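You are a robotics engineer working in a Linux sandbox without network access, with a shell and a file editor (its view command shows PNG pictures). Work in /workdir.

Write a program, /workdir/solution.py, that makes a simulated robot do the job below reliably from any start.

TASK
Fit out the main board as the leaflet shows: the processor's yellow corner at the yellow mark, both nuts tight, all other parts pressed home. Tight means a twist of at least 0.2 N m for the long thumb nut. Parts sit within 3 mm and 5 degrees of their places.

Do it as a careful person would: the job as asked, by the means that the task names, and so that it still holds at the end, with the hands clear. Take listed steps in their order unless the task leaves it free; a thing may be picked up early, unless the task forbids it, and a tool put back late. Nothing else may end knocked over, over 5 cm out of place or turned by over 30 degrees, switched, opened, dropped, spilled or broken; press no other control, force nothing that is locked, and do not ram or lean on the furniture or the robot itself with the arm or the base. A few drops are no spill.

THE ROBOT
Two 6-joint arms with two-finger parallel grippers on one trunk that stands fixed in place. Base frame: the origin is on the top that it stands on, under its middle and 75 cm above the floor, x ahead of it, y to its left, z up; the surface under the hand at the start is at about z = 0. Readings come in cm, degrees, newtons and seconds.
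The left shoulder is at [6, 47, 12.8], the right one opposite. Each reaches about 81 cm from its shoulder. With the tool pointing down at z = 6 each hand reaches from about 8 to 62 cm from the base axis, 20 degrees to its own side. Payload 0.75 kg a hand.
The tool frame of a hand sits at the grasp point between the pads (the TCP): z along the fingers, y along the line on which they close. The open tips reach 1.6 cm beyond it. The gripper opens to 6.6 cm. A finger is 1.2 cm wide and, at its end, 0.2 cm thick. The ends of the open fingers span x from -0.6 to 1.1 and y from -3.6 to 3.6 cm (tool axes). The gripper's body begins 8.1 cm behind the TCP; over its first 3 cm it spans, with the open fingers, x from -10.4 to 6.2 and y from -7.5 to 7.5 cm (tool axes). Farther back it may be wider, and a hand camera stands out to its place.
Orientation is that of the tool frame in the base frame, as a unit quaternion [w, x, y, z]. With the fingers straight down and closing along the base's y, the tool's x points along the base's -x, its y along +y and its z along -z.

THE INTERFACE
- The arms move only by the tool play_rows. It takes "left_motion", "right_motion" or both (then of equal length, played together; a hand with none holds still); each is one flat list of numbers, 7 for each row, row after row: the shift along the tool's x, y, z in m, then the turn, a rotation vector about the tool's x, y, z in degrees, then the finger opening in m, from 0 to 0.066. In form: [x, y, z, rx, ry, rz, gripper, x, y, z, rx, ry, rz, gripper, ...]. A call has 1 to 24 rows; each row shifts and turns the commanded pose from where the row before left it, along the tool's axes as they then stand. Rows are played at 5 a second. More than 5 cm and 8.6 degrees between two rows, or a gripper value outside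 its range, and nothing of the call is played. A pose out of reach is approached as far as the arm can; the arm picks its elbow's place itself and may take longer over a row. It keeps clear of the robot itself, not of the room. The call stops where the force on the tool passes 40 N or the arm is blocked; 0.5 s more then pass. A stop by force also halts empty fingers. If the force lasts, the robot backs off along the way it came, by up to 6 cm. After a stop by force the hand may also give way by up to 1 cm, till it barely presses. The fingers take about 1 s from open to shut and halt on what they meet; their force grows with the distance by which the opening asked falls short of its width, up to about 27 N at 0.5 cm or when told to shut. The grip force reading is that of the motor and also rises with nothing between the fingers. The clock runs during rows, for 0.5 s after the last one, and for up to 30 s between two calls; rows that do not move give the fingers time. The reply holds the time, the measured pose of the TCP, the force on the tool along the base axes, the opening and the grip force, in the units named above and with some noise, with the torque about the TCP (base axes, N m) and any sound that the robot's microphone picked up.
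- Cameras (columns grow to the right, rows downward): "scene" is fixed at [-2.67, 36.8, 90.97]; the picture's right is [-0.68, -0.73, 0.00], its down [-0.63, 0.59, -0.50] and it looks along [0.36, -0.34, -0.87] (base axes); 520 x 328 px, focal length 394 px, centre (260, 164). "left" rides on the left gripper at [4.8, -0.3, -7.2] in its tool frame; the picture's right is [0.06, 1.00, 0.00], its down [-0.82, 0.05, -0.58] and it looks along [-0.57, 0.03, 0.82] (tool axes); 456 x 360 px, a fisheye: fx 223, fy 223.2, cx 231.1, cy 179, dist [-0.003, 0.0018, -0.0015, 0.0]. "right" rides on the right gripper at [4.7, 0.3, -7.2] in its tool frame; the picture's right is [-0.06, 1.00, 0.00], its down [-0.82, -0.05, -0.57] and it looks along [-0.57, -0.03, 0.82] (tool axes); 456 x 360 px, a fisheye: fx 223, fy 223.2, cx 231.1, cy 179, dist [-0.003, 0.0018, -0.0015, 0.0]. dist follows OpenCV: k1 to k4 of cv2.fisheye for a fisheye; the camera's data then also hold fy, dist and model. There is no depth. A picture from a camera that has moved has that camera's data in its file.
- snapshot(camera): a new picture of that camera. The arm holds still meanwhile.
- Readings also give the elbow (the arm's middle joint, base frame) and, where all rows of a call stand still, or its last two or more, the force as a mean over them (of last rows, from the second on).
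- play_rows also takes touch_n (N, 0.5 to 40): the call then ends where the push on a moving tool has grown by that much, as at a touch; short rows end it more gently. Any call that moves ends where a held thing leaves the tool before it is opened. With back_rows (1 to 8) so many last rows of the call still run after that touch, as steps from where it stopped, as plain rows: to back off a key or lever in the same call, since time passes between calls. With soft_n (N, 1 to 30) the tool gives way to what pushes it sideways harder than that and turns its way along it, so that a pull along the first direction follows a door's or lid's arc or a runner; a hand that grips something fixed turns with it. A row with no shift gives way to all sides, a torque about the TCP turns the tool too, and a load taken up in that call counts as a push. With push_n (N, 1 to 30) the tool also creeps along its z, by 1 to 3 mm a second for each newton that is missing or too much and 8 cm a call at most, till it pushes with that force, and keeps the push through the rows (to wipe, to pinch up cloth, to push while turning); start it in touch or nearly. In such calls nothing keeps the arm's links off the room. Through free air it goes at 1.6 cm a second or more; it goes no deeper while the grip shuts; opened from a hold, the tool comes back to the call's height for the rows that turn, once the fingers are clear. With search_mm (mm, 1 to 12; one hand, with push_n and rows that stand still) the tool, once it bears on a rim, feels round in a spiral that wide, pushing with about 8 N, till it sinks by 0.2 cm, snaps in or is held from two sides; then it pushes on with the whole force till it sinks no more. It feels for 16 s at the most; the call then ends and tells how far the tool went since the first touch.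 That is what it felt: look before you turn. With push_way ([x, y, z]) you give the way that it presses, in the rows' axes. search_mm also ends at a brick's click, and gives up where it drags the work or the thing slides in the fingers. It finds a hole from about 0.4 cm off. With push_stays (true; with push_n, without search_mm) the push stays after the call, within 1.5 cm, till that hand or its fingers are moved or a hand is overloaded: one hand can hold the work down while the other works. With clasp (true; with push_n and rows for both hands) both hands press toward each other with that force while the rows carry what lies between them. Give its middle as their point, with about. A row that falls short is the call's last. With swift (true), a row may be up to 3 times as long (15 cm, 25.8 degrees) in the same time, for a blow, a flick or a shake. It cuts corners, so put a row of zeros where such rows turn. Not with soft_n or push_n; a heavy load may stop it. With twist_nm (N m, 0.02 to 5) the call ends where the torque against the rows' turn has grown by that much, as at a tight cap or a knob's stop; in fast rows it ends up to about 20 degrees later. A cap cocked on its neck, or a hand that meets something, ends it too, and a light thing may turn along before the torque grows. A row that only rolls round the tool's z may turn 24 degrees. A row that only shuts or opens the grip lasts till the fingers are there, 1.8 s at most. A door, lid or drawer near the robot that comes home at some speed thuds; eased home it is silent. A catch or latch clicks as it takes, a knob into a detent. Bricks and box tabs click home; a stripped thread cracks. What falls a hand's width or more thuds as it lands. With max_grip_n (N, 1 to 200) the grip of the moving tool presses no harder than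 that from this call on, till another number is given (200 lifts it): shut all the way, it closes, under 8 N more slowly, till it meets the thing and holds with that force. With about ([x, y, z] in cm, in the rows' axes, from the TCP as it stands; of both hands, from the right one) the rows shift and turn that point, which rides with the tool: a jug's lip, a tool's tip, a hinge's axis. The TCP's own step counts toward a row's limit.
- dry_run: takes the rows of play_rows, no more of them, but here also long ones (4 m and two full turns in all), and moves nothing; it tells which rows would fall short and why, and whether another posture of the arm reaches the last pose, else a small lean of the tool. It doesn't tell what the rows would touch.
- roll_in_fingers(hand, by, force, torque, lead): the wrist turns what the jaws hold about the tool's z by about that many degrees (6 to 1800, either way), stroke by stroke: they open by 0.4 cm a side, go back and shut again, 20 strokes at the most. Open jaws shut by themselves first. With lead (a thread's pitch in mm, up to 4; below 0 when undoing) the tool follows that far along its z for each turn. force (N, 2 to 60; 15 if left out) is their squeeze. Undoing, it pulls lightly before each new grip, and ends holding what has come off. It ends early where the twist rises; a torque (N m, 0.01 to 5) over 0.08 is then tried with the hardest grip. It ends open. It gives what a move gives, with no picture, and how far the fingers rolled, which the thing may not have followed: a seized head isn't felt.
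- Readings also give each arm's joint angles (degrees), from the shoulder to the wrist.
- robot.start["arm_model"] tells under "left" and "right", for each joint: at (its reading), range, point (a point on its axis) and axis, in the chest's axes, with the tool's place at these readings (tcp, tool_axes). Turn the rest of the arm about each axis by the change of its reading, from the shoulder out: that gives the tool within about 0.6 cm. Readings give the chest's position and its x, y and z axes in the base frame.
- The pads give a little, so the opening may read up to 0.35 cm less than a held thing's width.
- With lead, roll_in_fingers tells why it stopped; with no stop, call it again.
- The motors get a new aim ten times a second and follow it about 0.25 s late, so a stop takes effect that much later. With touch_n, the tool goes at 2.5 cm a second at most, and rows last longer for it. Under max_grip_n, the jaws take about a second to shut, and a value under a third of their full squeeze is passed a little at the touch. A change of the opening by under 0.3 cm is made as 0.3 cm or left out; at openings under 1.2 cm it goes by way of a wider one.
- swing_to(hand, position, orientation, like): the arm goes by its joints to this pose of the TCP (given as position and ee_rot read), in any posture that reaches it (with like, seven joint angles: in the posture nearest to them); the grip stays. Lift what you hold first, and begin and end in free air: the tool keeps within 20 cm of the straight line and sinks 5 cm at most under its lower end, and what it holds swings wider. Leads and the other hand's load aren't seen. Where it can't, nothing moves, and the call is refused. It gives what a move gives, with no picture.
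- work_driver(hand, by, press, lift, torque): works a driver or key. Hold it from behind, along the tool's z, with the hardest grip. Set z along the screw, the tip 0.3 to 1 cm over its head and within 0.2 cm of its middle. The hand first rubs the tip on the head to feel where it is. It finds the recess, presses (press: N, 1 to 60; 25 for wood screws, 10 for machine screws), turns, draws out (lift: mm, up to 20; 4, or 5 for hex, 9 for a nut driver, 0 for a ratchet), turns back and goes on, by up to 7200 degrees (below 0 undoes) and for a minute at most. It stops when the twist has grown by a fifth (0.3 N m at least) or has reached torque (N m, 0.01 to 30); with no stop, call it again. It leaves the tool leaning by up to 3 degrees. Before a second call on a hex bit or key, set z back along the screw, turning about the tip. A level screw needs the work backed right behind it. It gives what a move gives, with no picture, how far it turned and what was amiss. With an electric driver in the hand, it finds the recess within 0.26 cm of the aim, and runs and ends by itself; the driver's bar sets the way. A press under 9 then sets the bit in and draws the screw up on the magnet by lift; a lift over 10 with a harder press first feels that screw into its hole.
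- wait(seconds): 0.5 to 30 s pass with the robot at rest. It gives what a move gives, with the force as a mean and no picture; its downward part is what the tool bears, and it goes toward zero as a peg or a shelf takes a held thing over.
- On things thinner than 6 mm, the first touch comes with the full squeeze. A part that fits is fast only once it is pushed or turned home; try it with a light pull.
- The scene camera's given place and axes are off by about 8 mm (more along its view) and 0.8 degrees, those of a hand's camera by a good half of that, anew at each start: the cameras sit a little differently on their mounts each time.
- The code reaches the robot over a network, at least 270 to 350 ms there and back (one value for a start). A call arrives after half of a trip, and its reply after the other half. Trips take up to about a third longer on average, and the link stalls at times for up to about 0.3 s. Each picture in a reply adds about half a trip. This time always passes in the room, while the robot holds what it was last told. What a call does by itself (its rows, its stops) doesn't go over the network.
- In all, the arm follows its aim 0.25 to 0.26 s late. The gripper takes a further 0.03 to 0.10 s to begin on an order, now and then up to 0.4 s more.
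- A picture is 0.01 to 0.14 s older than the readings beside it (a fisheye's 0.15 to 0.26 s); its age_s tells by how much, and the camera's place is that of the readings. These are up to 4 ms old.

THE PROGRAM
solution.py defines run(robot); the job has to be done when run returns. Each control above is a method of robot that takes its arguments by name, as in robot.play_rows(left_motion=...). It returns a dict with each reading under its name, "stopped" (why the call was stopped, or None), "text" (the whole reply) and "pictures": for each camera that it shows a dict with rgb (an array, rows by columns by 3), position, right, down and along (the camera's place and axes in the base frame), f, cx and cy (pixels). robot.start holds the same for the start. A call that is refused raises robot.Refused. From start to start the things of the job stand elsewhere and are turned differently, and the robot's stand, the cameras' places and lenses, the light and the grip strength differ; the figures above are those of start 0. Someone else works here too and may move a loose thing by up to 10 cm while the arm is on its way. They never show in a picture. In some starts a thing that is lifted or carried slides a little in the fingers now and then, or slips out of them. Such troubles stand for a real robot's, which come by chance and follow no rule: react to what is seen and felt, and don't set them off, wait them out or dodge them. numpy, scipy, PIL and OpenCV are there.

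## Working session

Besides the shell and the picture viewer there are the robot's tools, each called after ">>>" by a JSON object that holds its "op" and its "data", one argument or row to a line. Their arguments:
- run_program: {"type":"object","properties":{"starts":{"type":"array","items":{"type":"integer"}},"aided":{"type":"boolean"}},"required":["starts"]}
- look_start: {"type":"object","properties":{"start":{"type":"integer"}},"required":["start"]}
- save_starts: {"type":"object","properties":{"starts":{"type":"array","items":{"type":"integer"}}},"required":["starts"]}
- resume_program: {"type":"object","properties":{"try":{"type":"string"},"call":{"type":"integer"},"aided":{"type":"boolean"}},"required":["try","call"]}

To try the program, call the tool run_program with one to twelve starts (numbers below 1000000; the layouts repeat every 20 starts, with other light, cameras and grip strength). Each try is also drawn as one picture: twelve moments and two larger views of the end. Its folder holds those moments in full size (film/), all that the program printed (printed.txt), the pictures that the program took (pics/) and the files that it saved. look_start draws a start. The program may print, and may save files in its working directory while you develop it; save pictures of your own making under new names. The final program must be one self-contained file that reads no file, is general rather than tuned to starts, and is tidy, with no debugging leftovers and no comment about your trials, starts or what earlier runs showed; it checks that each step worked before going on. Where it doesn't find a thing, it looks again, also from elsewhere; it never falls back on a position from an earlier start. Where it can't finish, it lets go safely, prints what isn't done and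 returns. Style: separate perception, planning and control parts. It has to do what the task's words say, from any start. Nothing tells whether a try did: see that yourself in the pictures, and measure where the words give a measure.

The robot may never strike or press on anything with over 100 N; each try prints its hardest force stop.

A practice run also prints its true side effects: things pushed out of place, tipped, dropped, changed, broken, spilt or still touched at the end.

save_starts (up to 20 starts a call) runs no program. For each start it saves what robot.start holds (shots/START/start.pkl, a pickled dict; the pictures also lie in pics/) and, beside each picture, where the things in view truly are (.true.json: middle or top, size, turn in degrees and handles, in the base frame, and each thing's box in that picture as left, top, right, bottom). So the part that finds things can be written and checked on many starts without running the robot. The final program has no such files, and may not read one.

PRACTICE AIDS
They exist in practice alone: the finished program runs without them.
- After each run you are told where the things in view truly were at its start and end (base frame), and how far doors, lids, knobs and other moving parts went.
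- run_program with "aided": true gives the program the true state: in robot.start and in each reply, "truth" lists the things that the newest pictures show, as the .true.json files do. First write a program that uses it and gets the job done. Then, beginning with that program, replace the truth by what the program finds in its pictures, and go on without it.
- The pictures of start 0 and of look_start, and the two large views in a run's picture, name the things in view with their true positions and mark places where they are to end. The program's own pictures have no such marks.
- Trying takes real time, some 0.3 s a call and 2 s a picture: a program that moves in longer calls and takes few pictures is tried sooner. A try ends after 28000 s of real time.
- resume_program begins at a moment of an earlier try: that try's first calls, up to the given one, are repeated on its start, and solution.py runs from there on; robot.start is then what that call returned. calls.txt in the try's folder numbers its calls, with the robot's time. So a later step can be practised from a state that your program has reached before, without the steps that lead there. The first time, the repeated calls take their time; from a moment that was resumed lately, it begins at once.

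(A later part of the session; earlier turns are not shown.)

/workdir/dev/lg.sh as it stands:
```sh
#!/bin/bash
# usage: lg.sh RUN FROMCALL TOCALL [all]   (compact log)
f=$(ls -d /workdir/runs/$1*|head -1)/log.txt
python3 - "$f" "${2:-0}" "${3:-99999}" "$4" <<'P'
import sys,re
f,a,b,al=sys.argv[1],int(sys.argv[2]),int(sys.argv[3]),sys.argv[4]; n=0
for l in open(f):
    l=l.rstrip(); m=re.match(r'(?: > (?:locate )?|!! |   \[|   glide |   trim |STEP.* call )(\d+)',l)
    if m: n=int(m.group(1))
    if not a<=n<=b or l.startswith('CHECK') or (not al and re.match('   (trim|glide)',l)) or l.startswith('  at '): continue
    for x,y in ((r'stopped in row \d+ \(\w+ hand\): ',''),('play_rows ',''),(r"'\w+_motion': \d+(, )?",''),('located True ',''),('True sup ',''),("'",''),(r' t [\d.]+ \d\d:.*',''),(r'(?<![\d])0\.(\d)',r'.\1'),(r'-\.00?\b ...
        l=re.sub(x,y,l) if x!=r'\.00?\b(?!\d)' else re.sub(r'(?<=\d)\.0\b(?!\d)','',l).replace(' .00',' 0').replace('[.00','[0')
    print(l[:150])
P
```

```bash
cd /workdir; grep -n "STEP 1[01]" runs/029_start27/log.txt runs/029_start26/log.txt | cut -c1-80; dev/lg.sh 029_start27 425 535 all | grep -v "^ torque" | cut -c1-140 | head -100
```

```text
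runs/029_start27/log.txt:341:STEP 10 first nut call 357 t 817.0 19:08:56 rss 220
runs/029_start27/log.txt:501:STEP 11 second nut call 532 t 1284.4 19:20:56 rss 2
runs/029_start26/log.txt:289:STEP 10 first nut call 313 t 739.8 19:06:22 rss 242
runs/029_start26/log.txt:420:STEP 11 second nut call 464 t 1173.2 19:17:28 rss 2
 glide 425 err [-.09 .10 -.11 | .5 .6 .1] F [14.3, -18.9, 1.2]
 twist False q6 166 [ .06 -.06 2.58] w 2.22 .08 T[.05 .01 -.05] yaw 53/-1 tilt 0/0
 twist False q6 -166 [ .15 -.21 3. ] w 3.33 -.03 T[.05 .01 -.05] yaw 53/-1 tilt 0/0
 trim 431 [-.08 .11 -.04 | .6 .7 .1]
 [432] {twist_nm: .2} the torque grew by the amount asked; SYNC
 twist True q6 -108 [-.1 -.12 2.7 ] w 2.22 -.09 T[.05 .01 -.05] yaw 10/-1 tilt 0/0
 glide 450 err [.14 -.20 1.28 | -1.2 -1.2 .1] F [-12.9, 16.4, -3]
 glide 451 err [-.05 -.03 .27 | -.2 -.1 .3] F [-6.6, 7.8, .0]
 trim 452 [.10 .01 .11 | .1 -.4 .2]
 twist False q6 -166 [ .19 -.1 3.61] w 3.33 -.02 T[.05 .01 -.05] yaw -69/-1 tilt 0/0
 glide 454 err [.15 -.01 .83 | -.6 -.7 .4] F [15.6, -19.4, 1]
 glide 455 err [.01 0 .52 | -.3 -.5 .4] F [-3.1, 3.6, 1.3]
 glide 456 err [.03 -.10 .52 | -.4 -.4 .3] F [-11.3, 14.6, -2]
 glide 457 err [.15 -.01 .22 | -.1 -.1 .2] F [-1.8, .8, 3.5]
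 trim 458 [0 -.02 .20 | -.2 .2 .4]
 trim 459 [.01 -.03 .23 | -.2 .2 .3]
 [461] {twist_nm: .2} the held thing left the tool; SYNC
 twist False q6 84 [-1.2 -1.26 3.46] w .0 -.02 T[.05 -.09 -.05] yaw -163/-1 tilt 0/0
 glide 463 err [.09 -.08 .86 | -.7 -.7 -.1] F [-13, 16.3, -5.7]
 BOARD moved [-.04 .09 0 | .0 .0 .2]
 confirm ok [-.01 0 -.08 | -.3 .4 -2.7] T[.05 -.08 -.13] yaw -163/-4 tilt 0/0
 > 464 faste l w2.4 t0 c.1
 confirm ok [-.04 .04 .02 | .4 .1 -1.2] T[.01 -.06 -.11] yaw -163/-5 tilt 0/1
 glide 467 err [.13 -.10 .89 | -.8 -.7 -.1] F [.9, -1.3, 5.9]
 glide 468 err [0 .06 .33 | -.1 -.2 -.1] F [-.9, .6, 3.8]
 glide 469 err [.06 -.02 .26 | -.2 -.4 0] F [.8, -1.1, 4.7]
 glide 470 err [-.07 -.08 .19 | -.2 .1 .1] F [-1.8, 1.7, 4.2]
 twist False q6 -166 [ .19 -.21 3.74] w 3.3 -.02 T[.05 -.09 -.05] yaw -163/0 tilt 0/0
 glide 473 err [-.04 .01 -.15 | .0 .1 -.2] F [2.7, -3.3, 4.1]
 [474] {twist_nm: .2} the held thing left the tool; SYNC
 twist False q6 -75 [1.51 1.04 2.93] w .0 -.01 T[.15 -.19 -.05] yaw -164/0 tilt 0/0
 glide 476 err [.11 -.06 1.10 | -.7 -.7 .3] F [2.4, -3.6, -5.8]
 confirm ok [.03 .06 -.08 | 0 -.5 -4] T[.16 -.13 -.13] yaw -164/-4 tilt 0/0
 > 477 faste l w2.4 t0 c.1
 confirm ok [-.08 .01 .09 | .4 .7 -1.9] T[.10 -.13 -.04] yaw -164/-6 tilt 0/0
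 glide 481 err [-.13 .05 .29 | .1 .1 .2] F [-1.2, 1, 1.7]
 glide 482 err [0 -.02 .43 | -.1 -.4 .6] F [.6, -2.2, 4.6]
 glide 483 err [-.03 .06 -.13 | -.2 -.2 .3] F [2.6, -4.6, 3.4]
 twist False q6 -166 [ .05 -.14 3.41] w 3.3 -.04 T[.15 -.19 -.05] yaw -164/0 tilt 0/0
 glide 486 err [.07 .03 .16 | -.1 -.2 .2] F [-12.6, 14.7, -2.9]
 [487] {twist_nm: .2} the torque grew by the amount asked; SYNC
 twist True q6 -87 [1.41 1.17 3.12] w .0 .0 T[.15 -.19 -.05] yaw -164/0 tilt 0/0
 glide 505 err [-.21 -.41 1.00 | -1.1 -1 -.3] F [-.1, .7, -5.9]
 confirm ok [.02 .02 -.08 | -.2 0 -3.2] T[.16 -.17 -.13] yaw -164/-3 tilt 0/0
 > 506 faste l w2.4 t0 c.1
 confirm ok [-.03 .03 .08 | .0 0 -2.3] T[.14 -.14 -.05] yaw -164/-6 tilt 0/0
 glide 509 err [-.15 .01 -.31 | .1 -.2 -.1] F [1.8, -4.5, 3.8]
 glide 510 err [.02 .01 .15 | .1 -.1 .1] F [-4, 4.7, 2.9]
 glide 511 err [.03 -.10 .08 | .1 -.3 .3] F [-3, 4.2, 1.9]
 trim 512 [-.40 -.13 -.27 | .4 .0 -.2]
 trim 513 [-.28 -.22 .15 | .8 -1 -.3]
 twist False q6 -166 [-.26 -.21 2.79] w 3.3 -.03 T[.15 -.19 -.05] yaw -164/0 tilt 0/0
 glide 515 err [.08 .10 .54 | -.5 -.4 .4] F [1.7, -2.5, -4.7]
 glide 516 err [-.39 -.43 .54 | -.6 -.7 -.4] F [-9.1, 12.5, -.1]
 glide 517 err [-.24 -.19 .75 | -.6 -.5 -.1] F [1.5, -3.6, -6.6]
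 glide 518 err [-.54 -.55 .19 | -.1 -.5 -.7] F [-7.7, 11.5, -1.4]
 glide 519 err [-.13 -.06 .32 | -.1 .1 .2] F [2.3, -2.8, 4.8]
 glide 520 err [.02 .03 -.02 | .2 .0 .2] F [-5.3, 6.6, 1.8]
 [521] {twist_nm: .2} the torque grew by the amount asked; SYNC
 twist True q6 -20 [-.79 .46 2.9 ] w 1.9 -.5 T[-.15 .11 -.05] yaw -163/0 tilt 0/0
 glide 531 err [.14 .03 .65 | -.4 -.6 2.9] F [2.3, -3.4, -6.1]
 BOARD moved [.65 -.51 0 | .0 .0 -1.8]
 confirm ok [.02 -.01 -.07 | -.3 .1 -3.1] T[-.53 .51 -.12] yaw -164/-3 tilt 0/0
STEP 11 second nut call 532
 > 532 pick r w2.4 t35lo c3.3
 confirm ok [-.01 -.01 .01 | .7 -1 -.2] T[.01 .48 .03] yaw -60/-148 tilt 80/80
```

```bash
cd /workdir; wc -l src/*; cat src/s_fitting.py
```

```text
   196 src/a_geometry.py
   215 src/b_models.py
    93 src/c_kinematics.py
   174 src/d_camera.py
   264 src/e_calibration.py
   136 src/f_scene.py
   377 src/g_finding.py
   137 src/h_tracking.py
   113 src/j_room.py
   118 src/k_grasps.py
   227 src/l_plan.py
   112 src/p_arm.py
   176 src/q_worker.py
   158 src/r_skills.py
   182 src/s_fitting.py
   110 src/t_job.py
  2788 total
# ======================================================================================
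# Control: putting the parts in
# ======================================================================================

NUT_OPENING, SEATED, TIGHT = 3.3, 0.2, 0.32

# Tries at a socket: the turn in degrees, the spiral's radius and the force. A round part's turn is not known so well.
TRIES = [(0, 0.22, 3), (0, 0.34, 5)]
ROUND_TRIES = [(yaw, 0.22, 4) for yaw in (0, 6, -6, 12, -12)]


class Fitter(Hands):
    """Lays, presses and screws parts into their seats."""

    def offset(self, site):
        """Where the held part's foot is, counted from its seat."""
        return self.hold.carried(self.tool(self.hold.side))[:3, 3] - site[:3, 3]

    def line_up(self, site, height):
        """Lowers the held part till its foot is centred at a height over its seat."""
        hold = self.hold
        self.approach(hold.side, hold.tool_for(site), (height + 0.5, height))
        for _ in range(3):
            if np.linalg.norm(self.offset(site)[:2]) > 0.05:
                self.trim(hold.side, hold.grasp.poses[0], site)

    def lay_in(self, site):
        """Lowers a loose-fitting part between its guides, as far as the fingers can go."""
        hold, lowest = self.hold, self.lowest_lift(site)
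        for _ in range(3):
            self.line_up(site, max(hold.part.kind.entry, lowest) + 0.2)
            self.approach(hold.side, hold.tool_for(site), (lowest,))
            if self.offset(site)[2] < lowest + 0.2 and np.linalg.norm(self.offset(site)[:2]) < 0.15:
                return

    def wriggle(self, site, radius, force):
        """Lets the held part bear lightly on its socket's rim, while the wrist leads its foot round in a spiral."""
        hold = self.hold
        arm, share = self.arms[hold.side], np.linspace(0, 1, 73)[1:]
        heights = np.interp(share, (0, 0.1), (self.offset(site)[2], min(hold.part.kind.entry - 0.05, self.offset(site)[2])))
        radii = np.interp(share, (0.15, 0.25, 0.88, 1), (0, 0.05, radius, 0))
        places = site[:2, 3] + radii[:, None] * np.c_[np.cos(28 * share), np.sin(28 * share)]
        postures = self.eyes.posture(hold.side, np.array([shift(height * Z) for height in heights]) @ hold.tool_for(site))
        postures = self.steer(hold.side, postures, inv(hold.grasp.poses[0])[:3, 3], places)
        if not arm.follow(postures + np.outer(np.interp(share, (0.1, 0.25), (0, force)), arm.give(1)), 0.1, free=False):
            raise Trouble("the hand was stopped")

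    def is_in(self, site, height):
        """Looks whether the held part stands upright in its socket, with its foot below a height over its seat."""
        clear, offset = self.see_held(), self.offset(site)
        return clear and offset[2] < height and np.linalg.norm(offset[:2]) < 0.3 and self.hold.part.pose[2, 2] > 0.98

    def press(self, side, target, forces):
        """Pushes the tool down toward a pose, harder step by step till it snaps or gets there, and takes up its sideways drift."""
        arm, drift = self.arms[side], np.zeros(3)
        for force in forces:
            if not arm.snapped and apply(self.tool(side), TIP)[2] > apply(target, TIP)[2] + 0.05:
                arm.bear(self.eyes.posture(side, shift(-drift) @ target), force)
                drift += np.clip(apply(self.tool(side), TIP) - apply(target, TIP), -0.3, 0.3) * [1, 1, 0]

    def feel_in(self, site):
        """Feels the held part into its socket and pushes it on; tells whether it may be let go."""
        hold = self.hold
        kind, arm = hold.part.kind, self.arms[hold.side]
        arm.snapped = False
        for attempt, (yaw, radius, force) in enumerate(ROUND_TRIES if kind is BEEPER else TRIES):
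            turned, target = site @ pose(turn(Z, yaw)), hold.tool_for(site)
            if attempt:
                self.rise(hold.side, 1.2)
                if not self.see_held() or has_strayed(hold.tool_for(site), target):
                    return False
            self.line_up(turned, kind.entry + 0.3)
            self.wriggle(turned, radius, force)
            if self.offset(site)[2] < kind.entry - 0.1 and np.linalg.norm(self.offset(site)[:2]) < 0.38:
                self.press(hold.side, hold.tool_for(turned), kind.forces)
            if arm.snapped or ((hold.part.misses or not kind.snaps()) and kind is not BEEPER and self.is_in(site, kind.entry - 0.3)):
                return True
            if self.offset(site)[2] < 0.2 or np.linalg.norm(self.offset(site)[:2]) > 0.38:
                return False
        if kind is BEEPER:
            hold.weigh_rolls(1.0 * (np.minimum(ROLLS, 90 - ROLLS) < 18))
        return False

    def put_in(self, site):
        hold = self.hold
        side, part = hold.side, hold.part
        part.hints["seat"] = site
        if part.kind is NUT:
            site = self.wound_back(site)
        if not self.hover_over(site, part.kind.entry + 1.5):
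            return
        if part.kind is PROCESSOR:
            self.lay_in(site)
        elif not self.feel_in(site):
            hold.miss()
            raise Trouble("the part did not go into its socket")
        if part.kind is NUT:
            self.screw_on(side, part, site)
        else:
            self.release()
        self.withdraw(side, part, site)

    def withdraw(self, side, part, site):
        """Takes the hand off a part at its seat and checks on the part; one that has snapped in and not popped out again is home."""
        self.rise(side, HOVER)
        if self.arms[side].snapped and part.kind.snaps():
            part.pose, part.fast, part.sure = site, True, True
        else:
            self.see_resting(side, part)

    def fasten(self, part, move):
        """Screws or presses home a part that stands loose in its socket."""
        side, arm, target = move.side, self.arms[move.side], move.site @ move.grasp.poses[0]
        arm.opening, arm.snapped = NUT_OPENING if part.kind is NUT else move.grasp.widths[0], False
        self.travel(side, self.eyes.posture(side, shift(HOVER * Z) @ target))
        self.see_resting(side, part)
        part.doubt()
        if part.kind is NUT:
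            self.approach(side, target, (2.0, 1.0, 0.3))
            self.screw_on(side, part, move.site)
        else:
            height = part.pose[2, 3] - move.site[2, 3]
            self.approach(side, target, (height + 0.7, height + 0.15))
            self.trim(side, shift(-TIP), target @ shift(TIP))
            self.press(side, target, part.kind.forces + (part.kind.forces[-1] + 5,))
        self.withdraw(side, part, move.site)

    def straddle(self, side, site):
        """Sets the open fingers round the nut's head, with their tips just above the heat sink."""
        for _ in range(6):
            tips = self.tool(side) @ shift(TIP)
            goal = pose(between(tips[:3, 2], -Z) @ tips[:3, :3], site[:3, 3] + NUT_GRIP * Z)
            error = difference(tips, goal)
            if np.linalg.norm(error[:2]) > 0.5:
                self.rise(side, 2.0)
                self.approach(side, goal @ shift(-TIP), (1.6, 0.6))
            elif abs(error[2]) > 0.5 or np.linalg.norm(error[3:]) > 0.035:
                self.glide(side, goal @ shift(-TIP), 0.4)
            elif abs(error[2]) > 0.2:
                self.trim(side, shift(-TIP), goal, (2, 3, 4))
            else:
                return

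    def wound_back(self, site):
        """The held nut's seat, turned so that the wrist has most of a stroke before it."""
        side = self.hold.side
        roll = self.eyes.posture(side, self.hold.tool_for(site))[5]
        return site @ pose(turn(Z, np.degrees(roll - self.arms[side].chain.low[5] - 0.6)))

    def orbit(self, side, site, end, point=TIP):
        """Postures that turn the last joint to an angle, while a point of the tool stays over the site."""
        q = self.arms[side].q
        return self.steer(side, np.linspace(q, np.r_[q[:5], end], 2 + int(abs(end - q[5]) / 0.14)), point, site[:2, 3])

    def tighten(self, side, site):
        """Turns the gripped nut on in small steps, since a stop on torque springs back; tells whether it bears the full twist."""
        arm = self.arms[side]
        for _ in range(16):
            if arm.q[5] > arm.chain.high[5] - 0.15 or not arm.play([arm.neutral(self.orbit(side, site, arm.q[5] + 0.1)[-1])], 3):
                break
            if arm.torque() > TIGHT:
                return True
        return False

    def screw_on(self, side, part, site):
        """Turns a nut, which the hand holds or straddles, stroke by stroke till it is tight."""
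        arm = self.arms[side]
        part.pose = site
        part.doubt()
        for _ in range(12):
            pivot = apply(self.hold.carried(np.eye(4)), 2.0 * Z) if self.hold else TIP
            if not self.hold:
                self.straddle(side, site)
                arm.twist(self.orbit(side, site, arm.chain.low[5] + 0.15), SEATED)
                self.straddle(side, site)
            self.hold, arm.opening = None, 0.0
            part.fast = arm.twist(self.orbit(side, site, arm.chain.high[5] - 0.15, pivot), SEATED) and self.tighten(side, site)
            if arm.width < 1.9 or part.fast:
                break
            arm.opening = NUT_OPENING
            arm.play([arm.neutral(arm.q)], 2)
        arm.grip(NUT_OPENING)
```

```bash
cd /workdir; cat src/p_arm.py
```

```text
# ======================================================================================
# Control: one arm
# ======================================================================================


class Arm:
    """Drives one arm through postures, allowing for the joints' sag and for the slack that their friction leaves."""

    LEVER = np.array([50, 50, 35, 20, 20, 5])
    STIFFNESS = np.array([300, 300, 260, 100, 90, 10])
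    SAG = np.radians([0, 0.158, 0.135, 0.7, 0.5, 0])

    def __init__(self, robot, side, chain):
        self.robot, self.side, self.chain = robot, side, chain
        self.snapped = False
        self.read(robot.start)
        self.aim, self.bias, self.extra, self.way = self.q.copy(), np.zeros(6), np.zeros(6), np.zeros(6)
        self.opening = WIDEST

    def read(self, reply):
        self.reply = reply
        self.q = self.chain.inverse(read_pose(reply, self.side))
        self.width = reply[self.side + "_width"]
        for sound in re.findall("snap|pop", reply["text"].partition("heard")[2]):
            self.snapped = sound == "snap"

    def slack(self, q):
        return np.radians([0.1, 0.13 + 0.1 * self.chain.load(q)[1], 0.38, 0.12, 0.14, 0.15])

    def neutral(self, q):
        """The aim that holds a posture with no joint about to slip."""
        return q + self.bias - self.SAG * self.chain.load(q)

    def rows(self, aims, still):
        """One row for each aim, or several where it is too far for one."""
        rows = []
        for start, end in zip([self.aim, *aims], aims):
            leap = inv(self.chain.forward(start)) @ self.chain.forward(end)
            poses = self.chain.forward(np.linspace(start, end, 2 + int(max(np.linalg.norm(leap[:3, 3]) / 4.6, angle(leap) / 8.3))))
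            steps = [inv(A) @ B for A, B in zip(poses, poses[1:])]
            rows += [np.round([*step[:3, 3] / 100, *np.degrees(rotvec(step)), self.opening / 100], 8) for step in steps]
        return rows + [[0, 0, 0, 0, 0, 0, self.opening / 100]] * still

    def play(self, aims, still=1, **options):
        """Goes through aims and stands still for some rows; tells whether all of them ran."""
        aims = np.clip(np.reshape(aims, (-1, 6)), self.chain.low + 0.005, self.chain.high - 0.005)
        rows = self.rows(aims, still)
        for first in range(0, len(rows), 24):
            motion = [float(value) for row in rows[first:first + 24] for value in row]
            self.read(self.robot.play_rows(**{self.side + "_motion": motion}, **options))
            if self.reply["stopped"]:
                self.aim = self.q.copy()
                return False
            if "out of reach" in self.reply["text"]:
                self.relax()
                return False
        self.aim = aims[-1] if len(aims) else self.aim
        return True

    def follow(self, path, pace=3.5, free=True):
        """Moves through the postures of a path, at no more than pace cm a row; in free air it learns from how far it fell short."""
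        start, slack = self.q.copy(), self.slack(path[-1])
        joint, way, leads = start, np.zeros(6), []
        postures = between_postures([start] + list(path), 0.004)
        for q in postures:
            moved = np.abs(q - joint) * self.LEVER > 0.03
            way, joint = np.where(moved, np.sign(q - joint), way), np.where(moved, q, joint)
            self.extra = self.extra * ((way == self.way) | (way == 0))
            leads.append(np.where(way * (q - joint) > 0, 0, joint - q) + way * (slack + self.extra))
        aims, last, chosen = between_postures([self.aim, *(self.neutral(postures) + leads)], 0.006), self.chain.forward(self.aim), []
        for k, M in enumerate(self.chain.forward(aims)[:-1]):
            if np.linalg.norm(M[:3, 3] - last[:3, 3]) > pace or angle(inv(last) @ M) > min(6.5, 3 * pace + 1):
                chosen, last = chosen + [k], M
        if not self.play(aims[chosen + [-1]]):
            return False
        short, far = np.clip(path[-1] - self.q, -0.02, 0.02) * (way != 0) * free, np.abs(path[-1] - start) > 0.03
        self.bias += 0.3 * short * far
        self.extra = np.clip(self.extra + np.where(far, 0.4, 0.6) * way * short, -0.6 * slack, 0.012)
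        self.way = np.where(way != 0, way, self.way)
        return True

    def relax(self):
        """Commands the present pose outright: the arm stops bearing on anything, and its aim is known again."""
        self.aim = self.neutral(self.q)
        M = self.chain.forward(self.aim)
        x, y, z, w = Rotation.from_matrix(M[:3, :3]).as_quat().tolist()
        self.read(self.robot.swing_to(hand=self.side, position=M[:3, 3].tolist(), orientation=[w, x, y, z],
                                      like=self.reply[self.side + "_joint angles"]))

    def grip(self, opening):
        self.opening = opening
        self.play([], 2)

    def give(self, force):
        """How far the joints' aims must lead for the fingertips to push straight down with a force."""
        heights = (self.chain.forward(self.q + 1e-4 * np.eye(7, 6)) @ [*TIP, 1])[:, 2]
        return force * (heights[6] - heights[:6]) / 1e-2 / self.STIFFNESS

    def bear(self, goal, force):
        """Heads for a posture, pushes straight down there and eases off again."""
        lead, rest = self.give(force), self.neutral(goal)
        loaded = rest + lead + 0.5 * np.sign(lead) * self.slack(goal)
        self.play([*np.linspace(self.aim, rest, 3)[1:], *np.linspace(rest, loaded, 5)[1:], loaded, loaded, loaded, rest])

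    def twist(self, postures, torque):
        """Gives the fingers time, then goes through postures; tells whether the twist rose to the torque on the way."""
        aims = self.neutral(postures)
        return not self.play([aims[0]] * 3 + list(aims[1:]), twist_nm=torque) and "torque grew" in self.reply["text"]

    def torque(self):
        """The twist that the hand puts on what it holds, about the tool's z."""
        return -self.chain.forward(self.q)[:3, 2] @ self.reply[self.side + "_ft_torque"]
```

```bash
cd /workdir; cat src/q_worker.py src/r_skills.py
```

```text
# ======================================================================================
# Control: looking and moving
# ======================================================================================

SURVEY = {"left": [(0, 4), (0, 2), (13, 4), (13, 18), (12, 31), (-2, 32), (-2, 19), (-18, 31), (-19, 17), (-19, 3)],
          "right": [(0, -5), (0, -4), (13, -12), (12, -29), (1, -32), (0, -19), (-13, -25), (-19, -7)]}


class Body:
    """Both arms with their cameras. One arm works at a time, while the other waits at its own side."""

    def __init__(self, robot):
        start = robot.start
        chains = {side: Chain(start["arm_model"][side], np.array(start["chest position"])) for side in SIDES}
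        self.robot, self.eyes, self.scene = robot, Eyes(start, chains), Scene()
        self.arms = {side: Arm(robot, side, chains[side]) for side in SIDES}
        self.rests = {side: chains[side].inverse(pose(turn(Z, -s * 30) @ DOWN, (30, s * 33, 24))) for side, s in zip(SIDES, (1, -1))}
        self.rng = np.random.default_rng(0)
        self.hold = None

    def tool(self, side):
        return self.eyes.tool(side, self.arms[side].q)

    def picture(self, side):
        return self.robot.snapshot(camera=side)["pictures"][side]

    def look(self, side):
        if self.hold:
            self.hold.part.pose = self.hold.carried(self.tool(self.hold.side))
        picture, width = self.picture(side), self.arms[side].width
        moved = self.eyes.board_shift(side, picture, width, self.scene.bodies() + [self.hand(other(side))])
        if moved is not None:
            self.scene.slide(inv(moved))
            self.eyes.calibration.slide(inv(moved))
        return self.eyes.develop(side, picture, width, self.scene.kit, self.scene.bodies() + [self.hand(other(side))])

    def hand(self, side):
        return Solid(HAND_BODY + finger_pieces(self.arms[side].width), 100), self.tool(side)

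    def holds(self, side):
        return self.hold is not None and self.hold.side == side

    def room(self):
        return Room(self.scene, self.hold and self.hold.part)

    def swing(self, side, goal):
        arm, load = self.arms[side], None
        if not np.isfinite(goal).all():
            raise Trouble("the place is out of reach")
        if self.holds(side):
            load = self.hold.carried(np.eye(4))
            load = apply(load, looks_of(self.hold.part.kind).outline + self.hold.part.kind.middle())
        if not arm.follow(route(self.eyes, self.room(), side, arm.q, goal, max(arm.opening, arm.width), load)):
            raise Trouble("the arm was stopped on its way")

    def park(self, side):
        if np.abs(self.arms[side].q - self.rests[side]).max() > 0.1:
            self.swing(side, self.rests[side])

    def travel(self, side, goal):
        """Takes one arm to a posture, after the other has made way."""
        self.park(other(side))
        self.swing(side, goal)

    def glide(self, side, M, pace=1.5):
        """Moves the tool straight to a pose."""
        now = self.tool(side)
        count = 1 + int(max(np.linalg.norm(M[:3, 3] - now[:3, 3]) / 0.7, angle(inv(now) @ M) / 4))
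        path = self.eyes.posture(side, np.array([blend(now, M, s) for s in np.linspace(0, 1, count + 1)[1:]]))
        if not np.isfinite(path).all():
            raise Trouble("the place is out of reach")
        if not self.arms[side].follow(path, pace):
            raise Trouble("the hand was stopped")
        if np.linalg.norm(self.tool(side)[:3, 3] - M[:3, 3]) > 1.5:
            self.arms[side].relax()
            raise Trouble("the hand was held up")

    def trim(self, side, grip, goal, joints=(3, 4)):
        """Takes up the last error of a frame, in which the tool has the pose grip, with the wrist and perhaps the elbow.

        The wrist alone corrects only sideways; the shoulder's friction makes it too coarse for such steps."""
        arm, joints = self.arms[side], list(joints)
        weights = np.array([1, 1, 2 in joints, 2, 2, 2])
        errors = weights * [difference(goal, M @ inv(grip)) for M in self.eyes.tool(side, arm.q + 1e-3 * np.eye(7, 6)[joints + [6]])]
        step = np.linalg.lstsq((errors[-1] - errors[:-1]).T / 1e-3, errors[-1], rcond=None)[0]
        if not arm.follow([arm.q + step @ np.eye(6)[joints]], 0.3):
            raise Trouble("the hand was stopped")

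    def steer(self, side, postures, point, places):
        """The postures with the wrist turned so that a point of the tool is over the given places."""
        def ground(q):
            return (self.eyes.tool(side, q) @ [*point, 1])[..., :2]

        slopes = (ground(postures[0] + 1e-3 * np.eye(6)[3:5]) - ground(postures[0])) / 1e-3
        return postures + (places - ground(postures)) @ np.linalg.solve(slopes, np.eye(6)[3:5])

    def approach(self, side, M, stops, way=Z):
        """Moves in on a pose by steps that end so far before it, each taking up the error that the last one left."""
        for k, distance in enumerate(stops):
            left = (self.tool(side)[:3, 3] - M[:3, 3]) @ way
            if left > distance + 0.08:
                self.glide(side, shift(distance * way) @ M, 1.0 if k == 0 else 0.4)

    def rise(self, side, height):
        """Lifts the tool straight up, as far as the arm reaches."""
        M, chain = self.tool(side), self.arms[side].chain
        while height > 1 and chain.margin(self.eyes.posture(side, shift(height * Z) @ M)) < -0.5:
            height -= 0.5
        self.glide(side, shift(height * Z) @ M, 0.8)

    def find_kit(self):
        for side in SIDES:
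            self.eyes.see_fingers(side, self.robot.start["pictures"][side], self.arms[side].width)
            self.arms[side].relax()
        self.arms["right"].follow([self.rests["right"]])
        arm = self.arms["left"]
        for x, y in ((34, 8), (30, 18), (30, -2), (38, 0), (26, 8)):
            arm.follow([arm.chain.inverse(pose(turn(Y, 15) @ DOWN, (x, y, 19)))])
            picture = self.picture("left")
            if self.eyes.find_stand("left", picture, arm.width):
                self.eyes.develop("left", picture, arm.width, KIT, [])
                return
        raise Trouble("the board is not to be seen")

    def survey(self):
        """Views of the whole work place. Each picture is developed anew once all of them have taught the calibration."""
        room, taken = self.room(), []
        for side in SIDES:
            ways = []
            for x, y in SURVEY[side]:
                target, arm = np.array([x, y, 2.0]), self.arms[side]
                goal = viewpoint(self.eyes, room, side, arm.q, target, 21, ways[-2:], self.rng, 1.6, 9)
                if goal is not None:
                    self.travel(side, goal)
                    picture = self.picture(side)
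                    view = self.eyes.develop(side, picture, arm.width, self.scene.kit, self.scene.bodies())
                    ways.append(unit(view.pose[:3, 3] - target))
                    taken.append((side, picture, arm.width, self.scene.kit, self.scene.bodies(), not view.located))
        return [self.eyes.develop(*shot) for shot in taken]

    def close_views(self, place, count, distance):
        """Views of a place from different sides, taken by the nearer hand as far as it can."""
        views, room = [], self.room()
        sides = SIDES if apply(inv(self.eyes.calibration.base()), place)[1] > 0 else SIDES[::-1]
        for _ in range(count):
            ways = [unit(view.pose[:3, 3] - place) for view in views]
            for side in sides:
                goal = viewpoint(self.eyes, room, side, self.arms[side].q, place, distance, ways, self.rng)
                if goal is not None:
                    self.arms[side].opening = WIDEST
                    self.travel(side, goal)
                    views.append(self.look(side))
                    break
        return views

    def locate(self, part):
        """Makes sure of where a part is: looks closely at the place where it may be, and failing that everywhere."""
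        views, looked, shunned, surveyed = [], [], [], False
        for least in (0.9, 0.75, 0.68, 0.66, 0.64, 0.62, 0.6, 0.6, 0.6):
            enough = part.place is None or sum(np.linalg.norm(part.place - place) < 4 for place in looked) > 1
            if part.sure or (part.pose is not None and enough):
                return
            if not enough:
                looked.append(part.place)
                views += self.close_views(part.place, 2, 19 if part.pose is None else 13)
            elif not surveyed:
                views, surveyed = views + self.survey(), True
            elif part.place is not None:
                shunned.append(part.place)
            if part.pose is not None:
                part.lose()
            find_parts(self.scene, [part], views, self.rng, least, shunned)
        if part.pose is None:
            find_parts(self.scene, [part], views, self.rng, 0.5)
        if part.pose is None:
            raise Trouble("the part is not to be found")
# ======================================================================================
# Control: handling the parts
# ======================================================================================

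HOVER = 3.0


class Hands(Body):
    """Takes parts up, sets them down and hands them over."""

    def close_on(self, side, part, grasp):
        arm, tool, opening = self.arms[side], self.tool(side), self.arms[side].opening
        arm.grip(0.0)
        if not -0.45 < arm.width - grasp.widths[0] < 0.25:
            if arm.width < 0.2:
                part.ghosts.append(part.middle())
            arm.grip(opening)
            raise Trouble("the fingers did not meet the part as they should")
        return Hold(side, part, grasp, tool)

    def still_holds(self):
        hold = self.hold
        return self.arms[hold.side].width > max(hold.grasp.widths[0] - 0.6, 0.25)

    def see_held(self, watched=False):
        """Looks at the held part, with the other hand's camera too if that watches it; tells whether its pose is clear."""
        hold, side = self.hold, self.hold.side
        if not self.still_holds():
            raise Trouble("the part has left the fingers")
        views, bodies = [self.look(side)], self.scene.surroundings(hold.part)
        if watched:
            views.append(self.look(other(side)))
            bodies += [self.hand(hand) for hand in SIDES]
            align_to_fingers(views[1], self.tool(side), self.arms[side].width, bodies + [(hold.part.kind.solid, hold.part.pose)])
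        clear = hold.update(views, bodies, self.tool(side))
        hold.doubtful = not clear or (hold.doubtful and not watched)
        return clear

    def inspect(self):
        """Shows the held part to the other hand's camera. If its pose stays in doubt, it had better be set down."""
        hold, watcher = self.hold, other(self.hold.side)
        self.park(watcher)
        self.arms[watcher].opening = WIDEST
        postures = showing(self.eyes, self.room(), hold, {side: arm.q for side, arm in self.arms.items()}, self.rng)
        for side in (hold.side, watcher) if postures else ():
            self.swing(side, postures[side])
        hold.misses += not (postures and self.see_held(True))
        hold.doubtful, hold.alarms = False, hold.alarms + 1

    def see_resting(self, side, part):
        """Checks with a new picture that a part is where it is thought to be."""
        if not confirm(self.scene, part, self.look(side)):
            part.lose()
            raise Trouble("the part is not where it should be")

    def pick(self, part, move):
        side, grasp = move.side, move.grasp
        part.pose = move.site
        target = part.pose @ grasp.poses[0]
        self.arms[side].opening = Room(self.scene, part).opening_for(target, grasp, 1.8)
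        self.travel(side, self.eyes.posture(side, shift(HOVER * Z) @ target))
        self.see_resting(side, part)
        if has_strayed(part.pose @ grasp.poses[0], target):
            return
        part.doubt()
        self.approach(side, part.pose @ grasp.poses[0], (1.3, 0.45, 0, 0))
        self.hold, part.fast = self.close_on(side, part, grasp), False
        self.rise(side, HOVER)
        self.see_held()

    def shove(self, part, move):
        side, arm = move.side, self.arms[move.side]
        arm.opening, start = 0.0, part.pose @ move.grasp.poses[0]
        self.travel(side, self.eyes.posture(side, shift(HOVER * Z) @ start))
        self.approach(side, start, (1.2, 0.2))
        part.pose = move.site
        part.doubt()
        shares = np.linspace(-0.25, 1, 11)
        path = self.eyes.posture(side, np.array([blend(start, move.site @ move.grasp.poses[0], max(s, 0)) for s in shares]))
        if not arm.follow(path + np.outer(np.interp(shares, (-0.25, 0), (0, 4)), arm.give(1)), 0.3, free=False):
            raise Trouble("the hand was stopped")
        self.rise(side, HOVER)

    def release(self):
        hold, tool = self.hold, self.tool(self.hold.side)
        opening = self.room().opening_for(shift(0.2 * Z) @ tool, hold.grasp, LEEWAY)
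        self.hold, hold.part.pose = None, hold.carried(tool)
        hold.part.doubt()
        self.arms[hold.side].grip(opening)

    def hover_over(self, site, height):
        """Carries the held part over a site; tells whether it still sits in the fingers as was reckoned."""
        hold, target = self.hold, self.hold.tool_for(site)
        self.travel(hold.side, self.eyes.posture(hold.side, shift(height * Z) @ target))
        return self.see_held() and not has_strayed(hold.tool_for(site), target)

    def lowest_lift(self, site):
        """How near to a site the fingers let the held part be lowered."""
        lifts = np.arange(0, 1.0, 0.05)
        tools = np.array([shift(lift * Z) @ self.hold.tool_for(site) for lift in lifts[:-1]])
        return lifts[np.argmax(np.r_[self.room().hand_gap(tools, self.hold.grasp.widths[0], -1), 0] >= 0)]

    def set_down(self, site):
        side = self.hold.side
        self.approach(side, self.hold.tool_for(site), self.lowest_lift(site) + np.array([0.8, 0.25, -0.1]))
        self.release()
        self.rise(side, HOVER)

    def stage(self, site):
        """Sets the held part down where it can be taken up in a better way."""
        hold = self.hold
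        if self.hover_over(site, 2.2):
            self.set_down(site)
            self.see_resting(hold.side, hold.part)

    def let_go(self):
        """Lays the held part on open ground, whichever way up it comes to lie."""
        hold, site = self.hold, laying_site(self.eyes, self.room(), self.hold)
        self.travel(hold.side, self.eyes.posture(hold.side, shift(HOVER * Z) @ hold.tool_for(site)))
        self.set_down(site)
        hold.part.lose()

    def hand_over(self, move):
        hold, taker, grasp = self.hold, move.side, move.grasp
        part, giver = hold.part, hold.side
        self.travel(giver, self.eyes.posture(giver, hold.tool_for(move.site)))
        self.see_held()
        target = part.pose @ grasp.poses[0]
        back = -target[:3, 2]
        self.arms[taker].opening = min(grasp.widths[0] + 1.2, WIDEST)
        self.swing(taker, self.eyes.posture(taker, shift(7 * back) @ target))
        self.approach(taker, target, (3.5,), back)
        view = self.look(taker)
        fit = fit_pose([view], part.kind.solid, part.pose, self.scene.surroundings(part) + [self.hand(giver)], spread(0.15, 1.5))
        part.pose = fit.pose if fit.match > 0.45 else part.pose
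        self.approach(taker, part.pose @ grasp.poses[0], (1.5, 0.5, 0), back)
        try:
            self.hold = self.close_on(taker, part, grasp)
            self.arms[giver].grip(hold.grasp.openings()[0])
        finally:
            empty = other(self.hold.side)
            self.glide(empty, self.tool(empty) @ shift(-6 * Z))
        self.see_held(True)

    def recover(self):
        """Brings the hands into free air and settles what they hold."""
        hold = self.hold
        if hold and not self.still_holds():
            hold.part.pose = hold.carried(self.tool(hold.side))
            hold.part.lose()
            self.hold = None
        for side, arm in self.arms.items():
            if not self.holds(side) and arm.opening < arm.width - 0.3:
                arm.grip(min(arm.width + LEEWAY, WIDEST))
            if self.room().hand_gap(self.tool(side)[None], arm.width, 2)[0] < 1 or self.holds(side):
                self.rise(side, 2.0)
        if self.hold:
            self.see_held()
```

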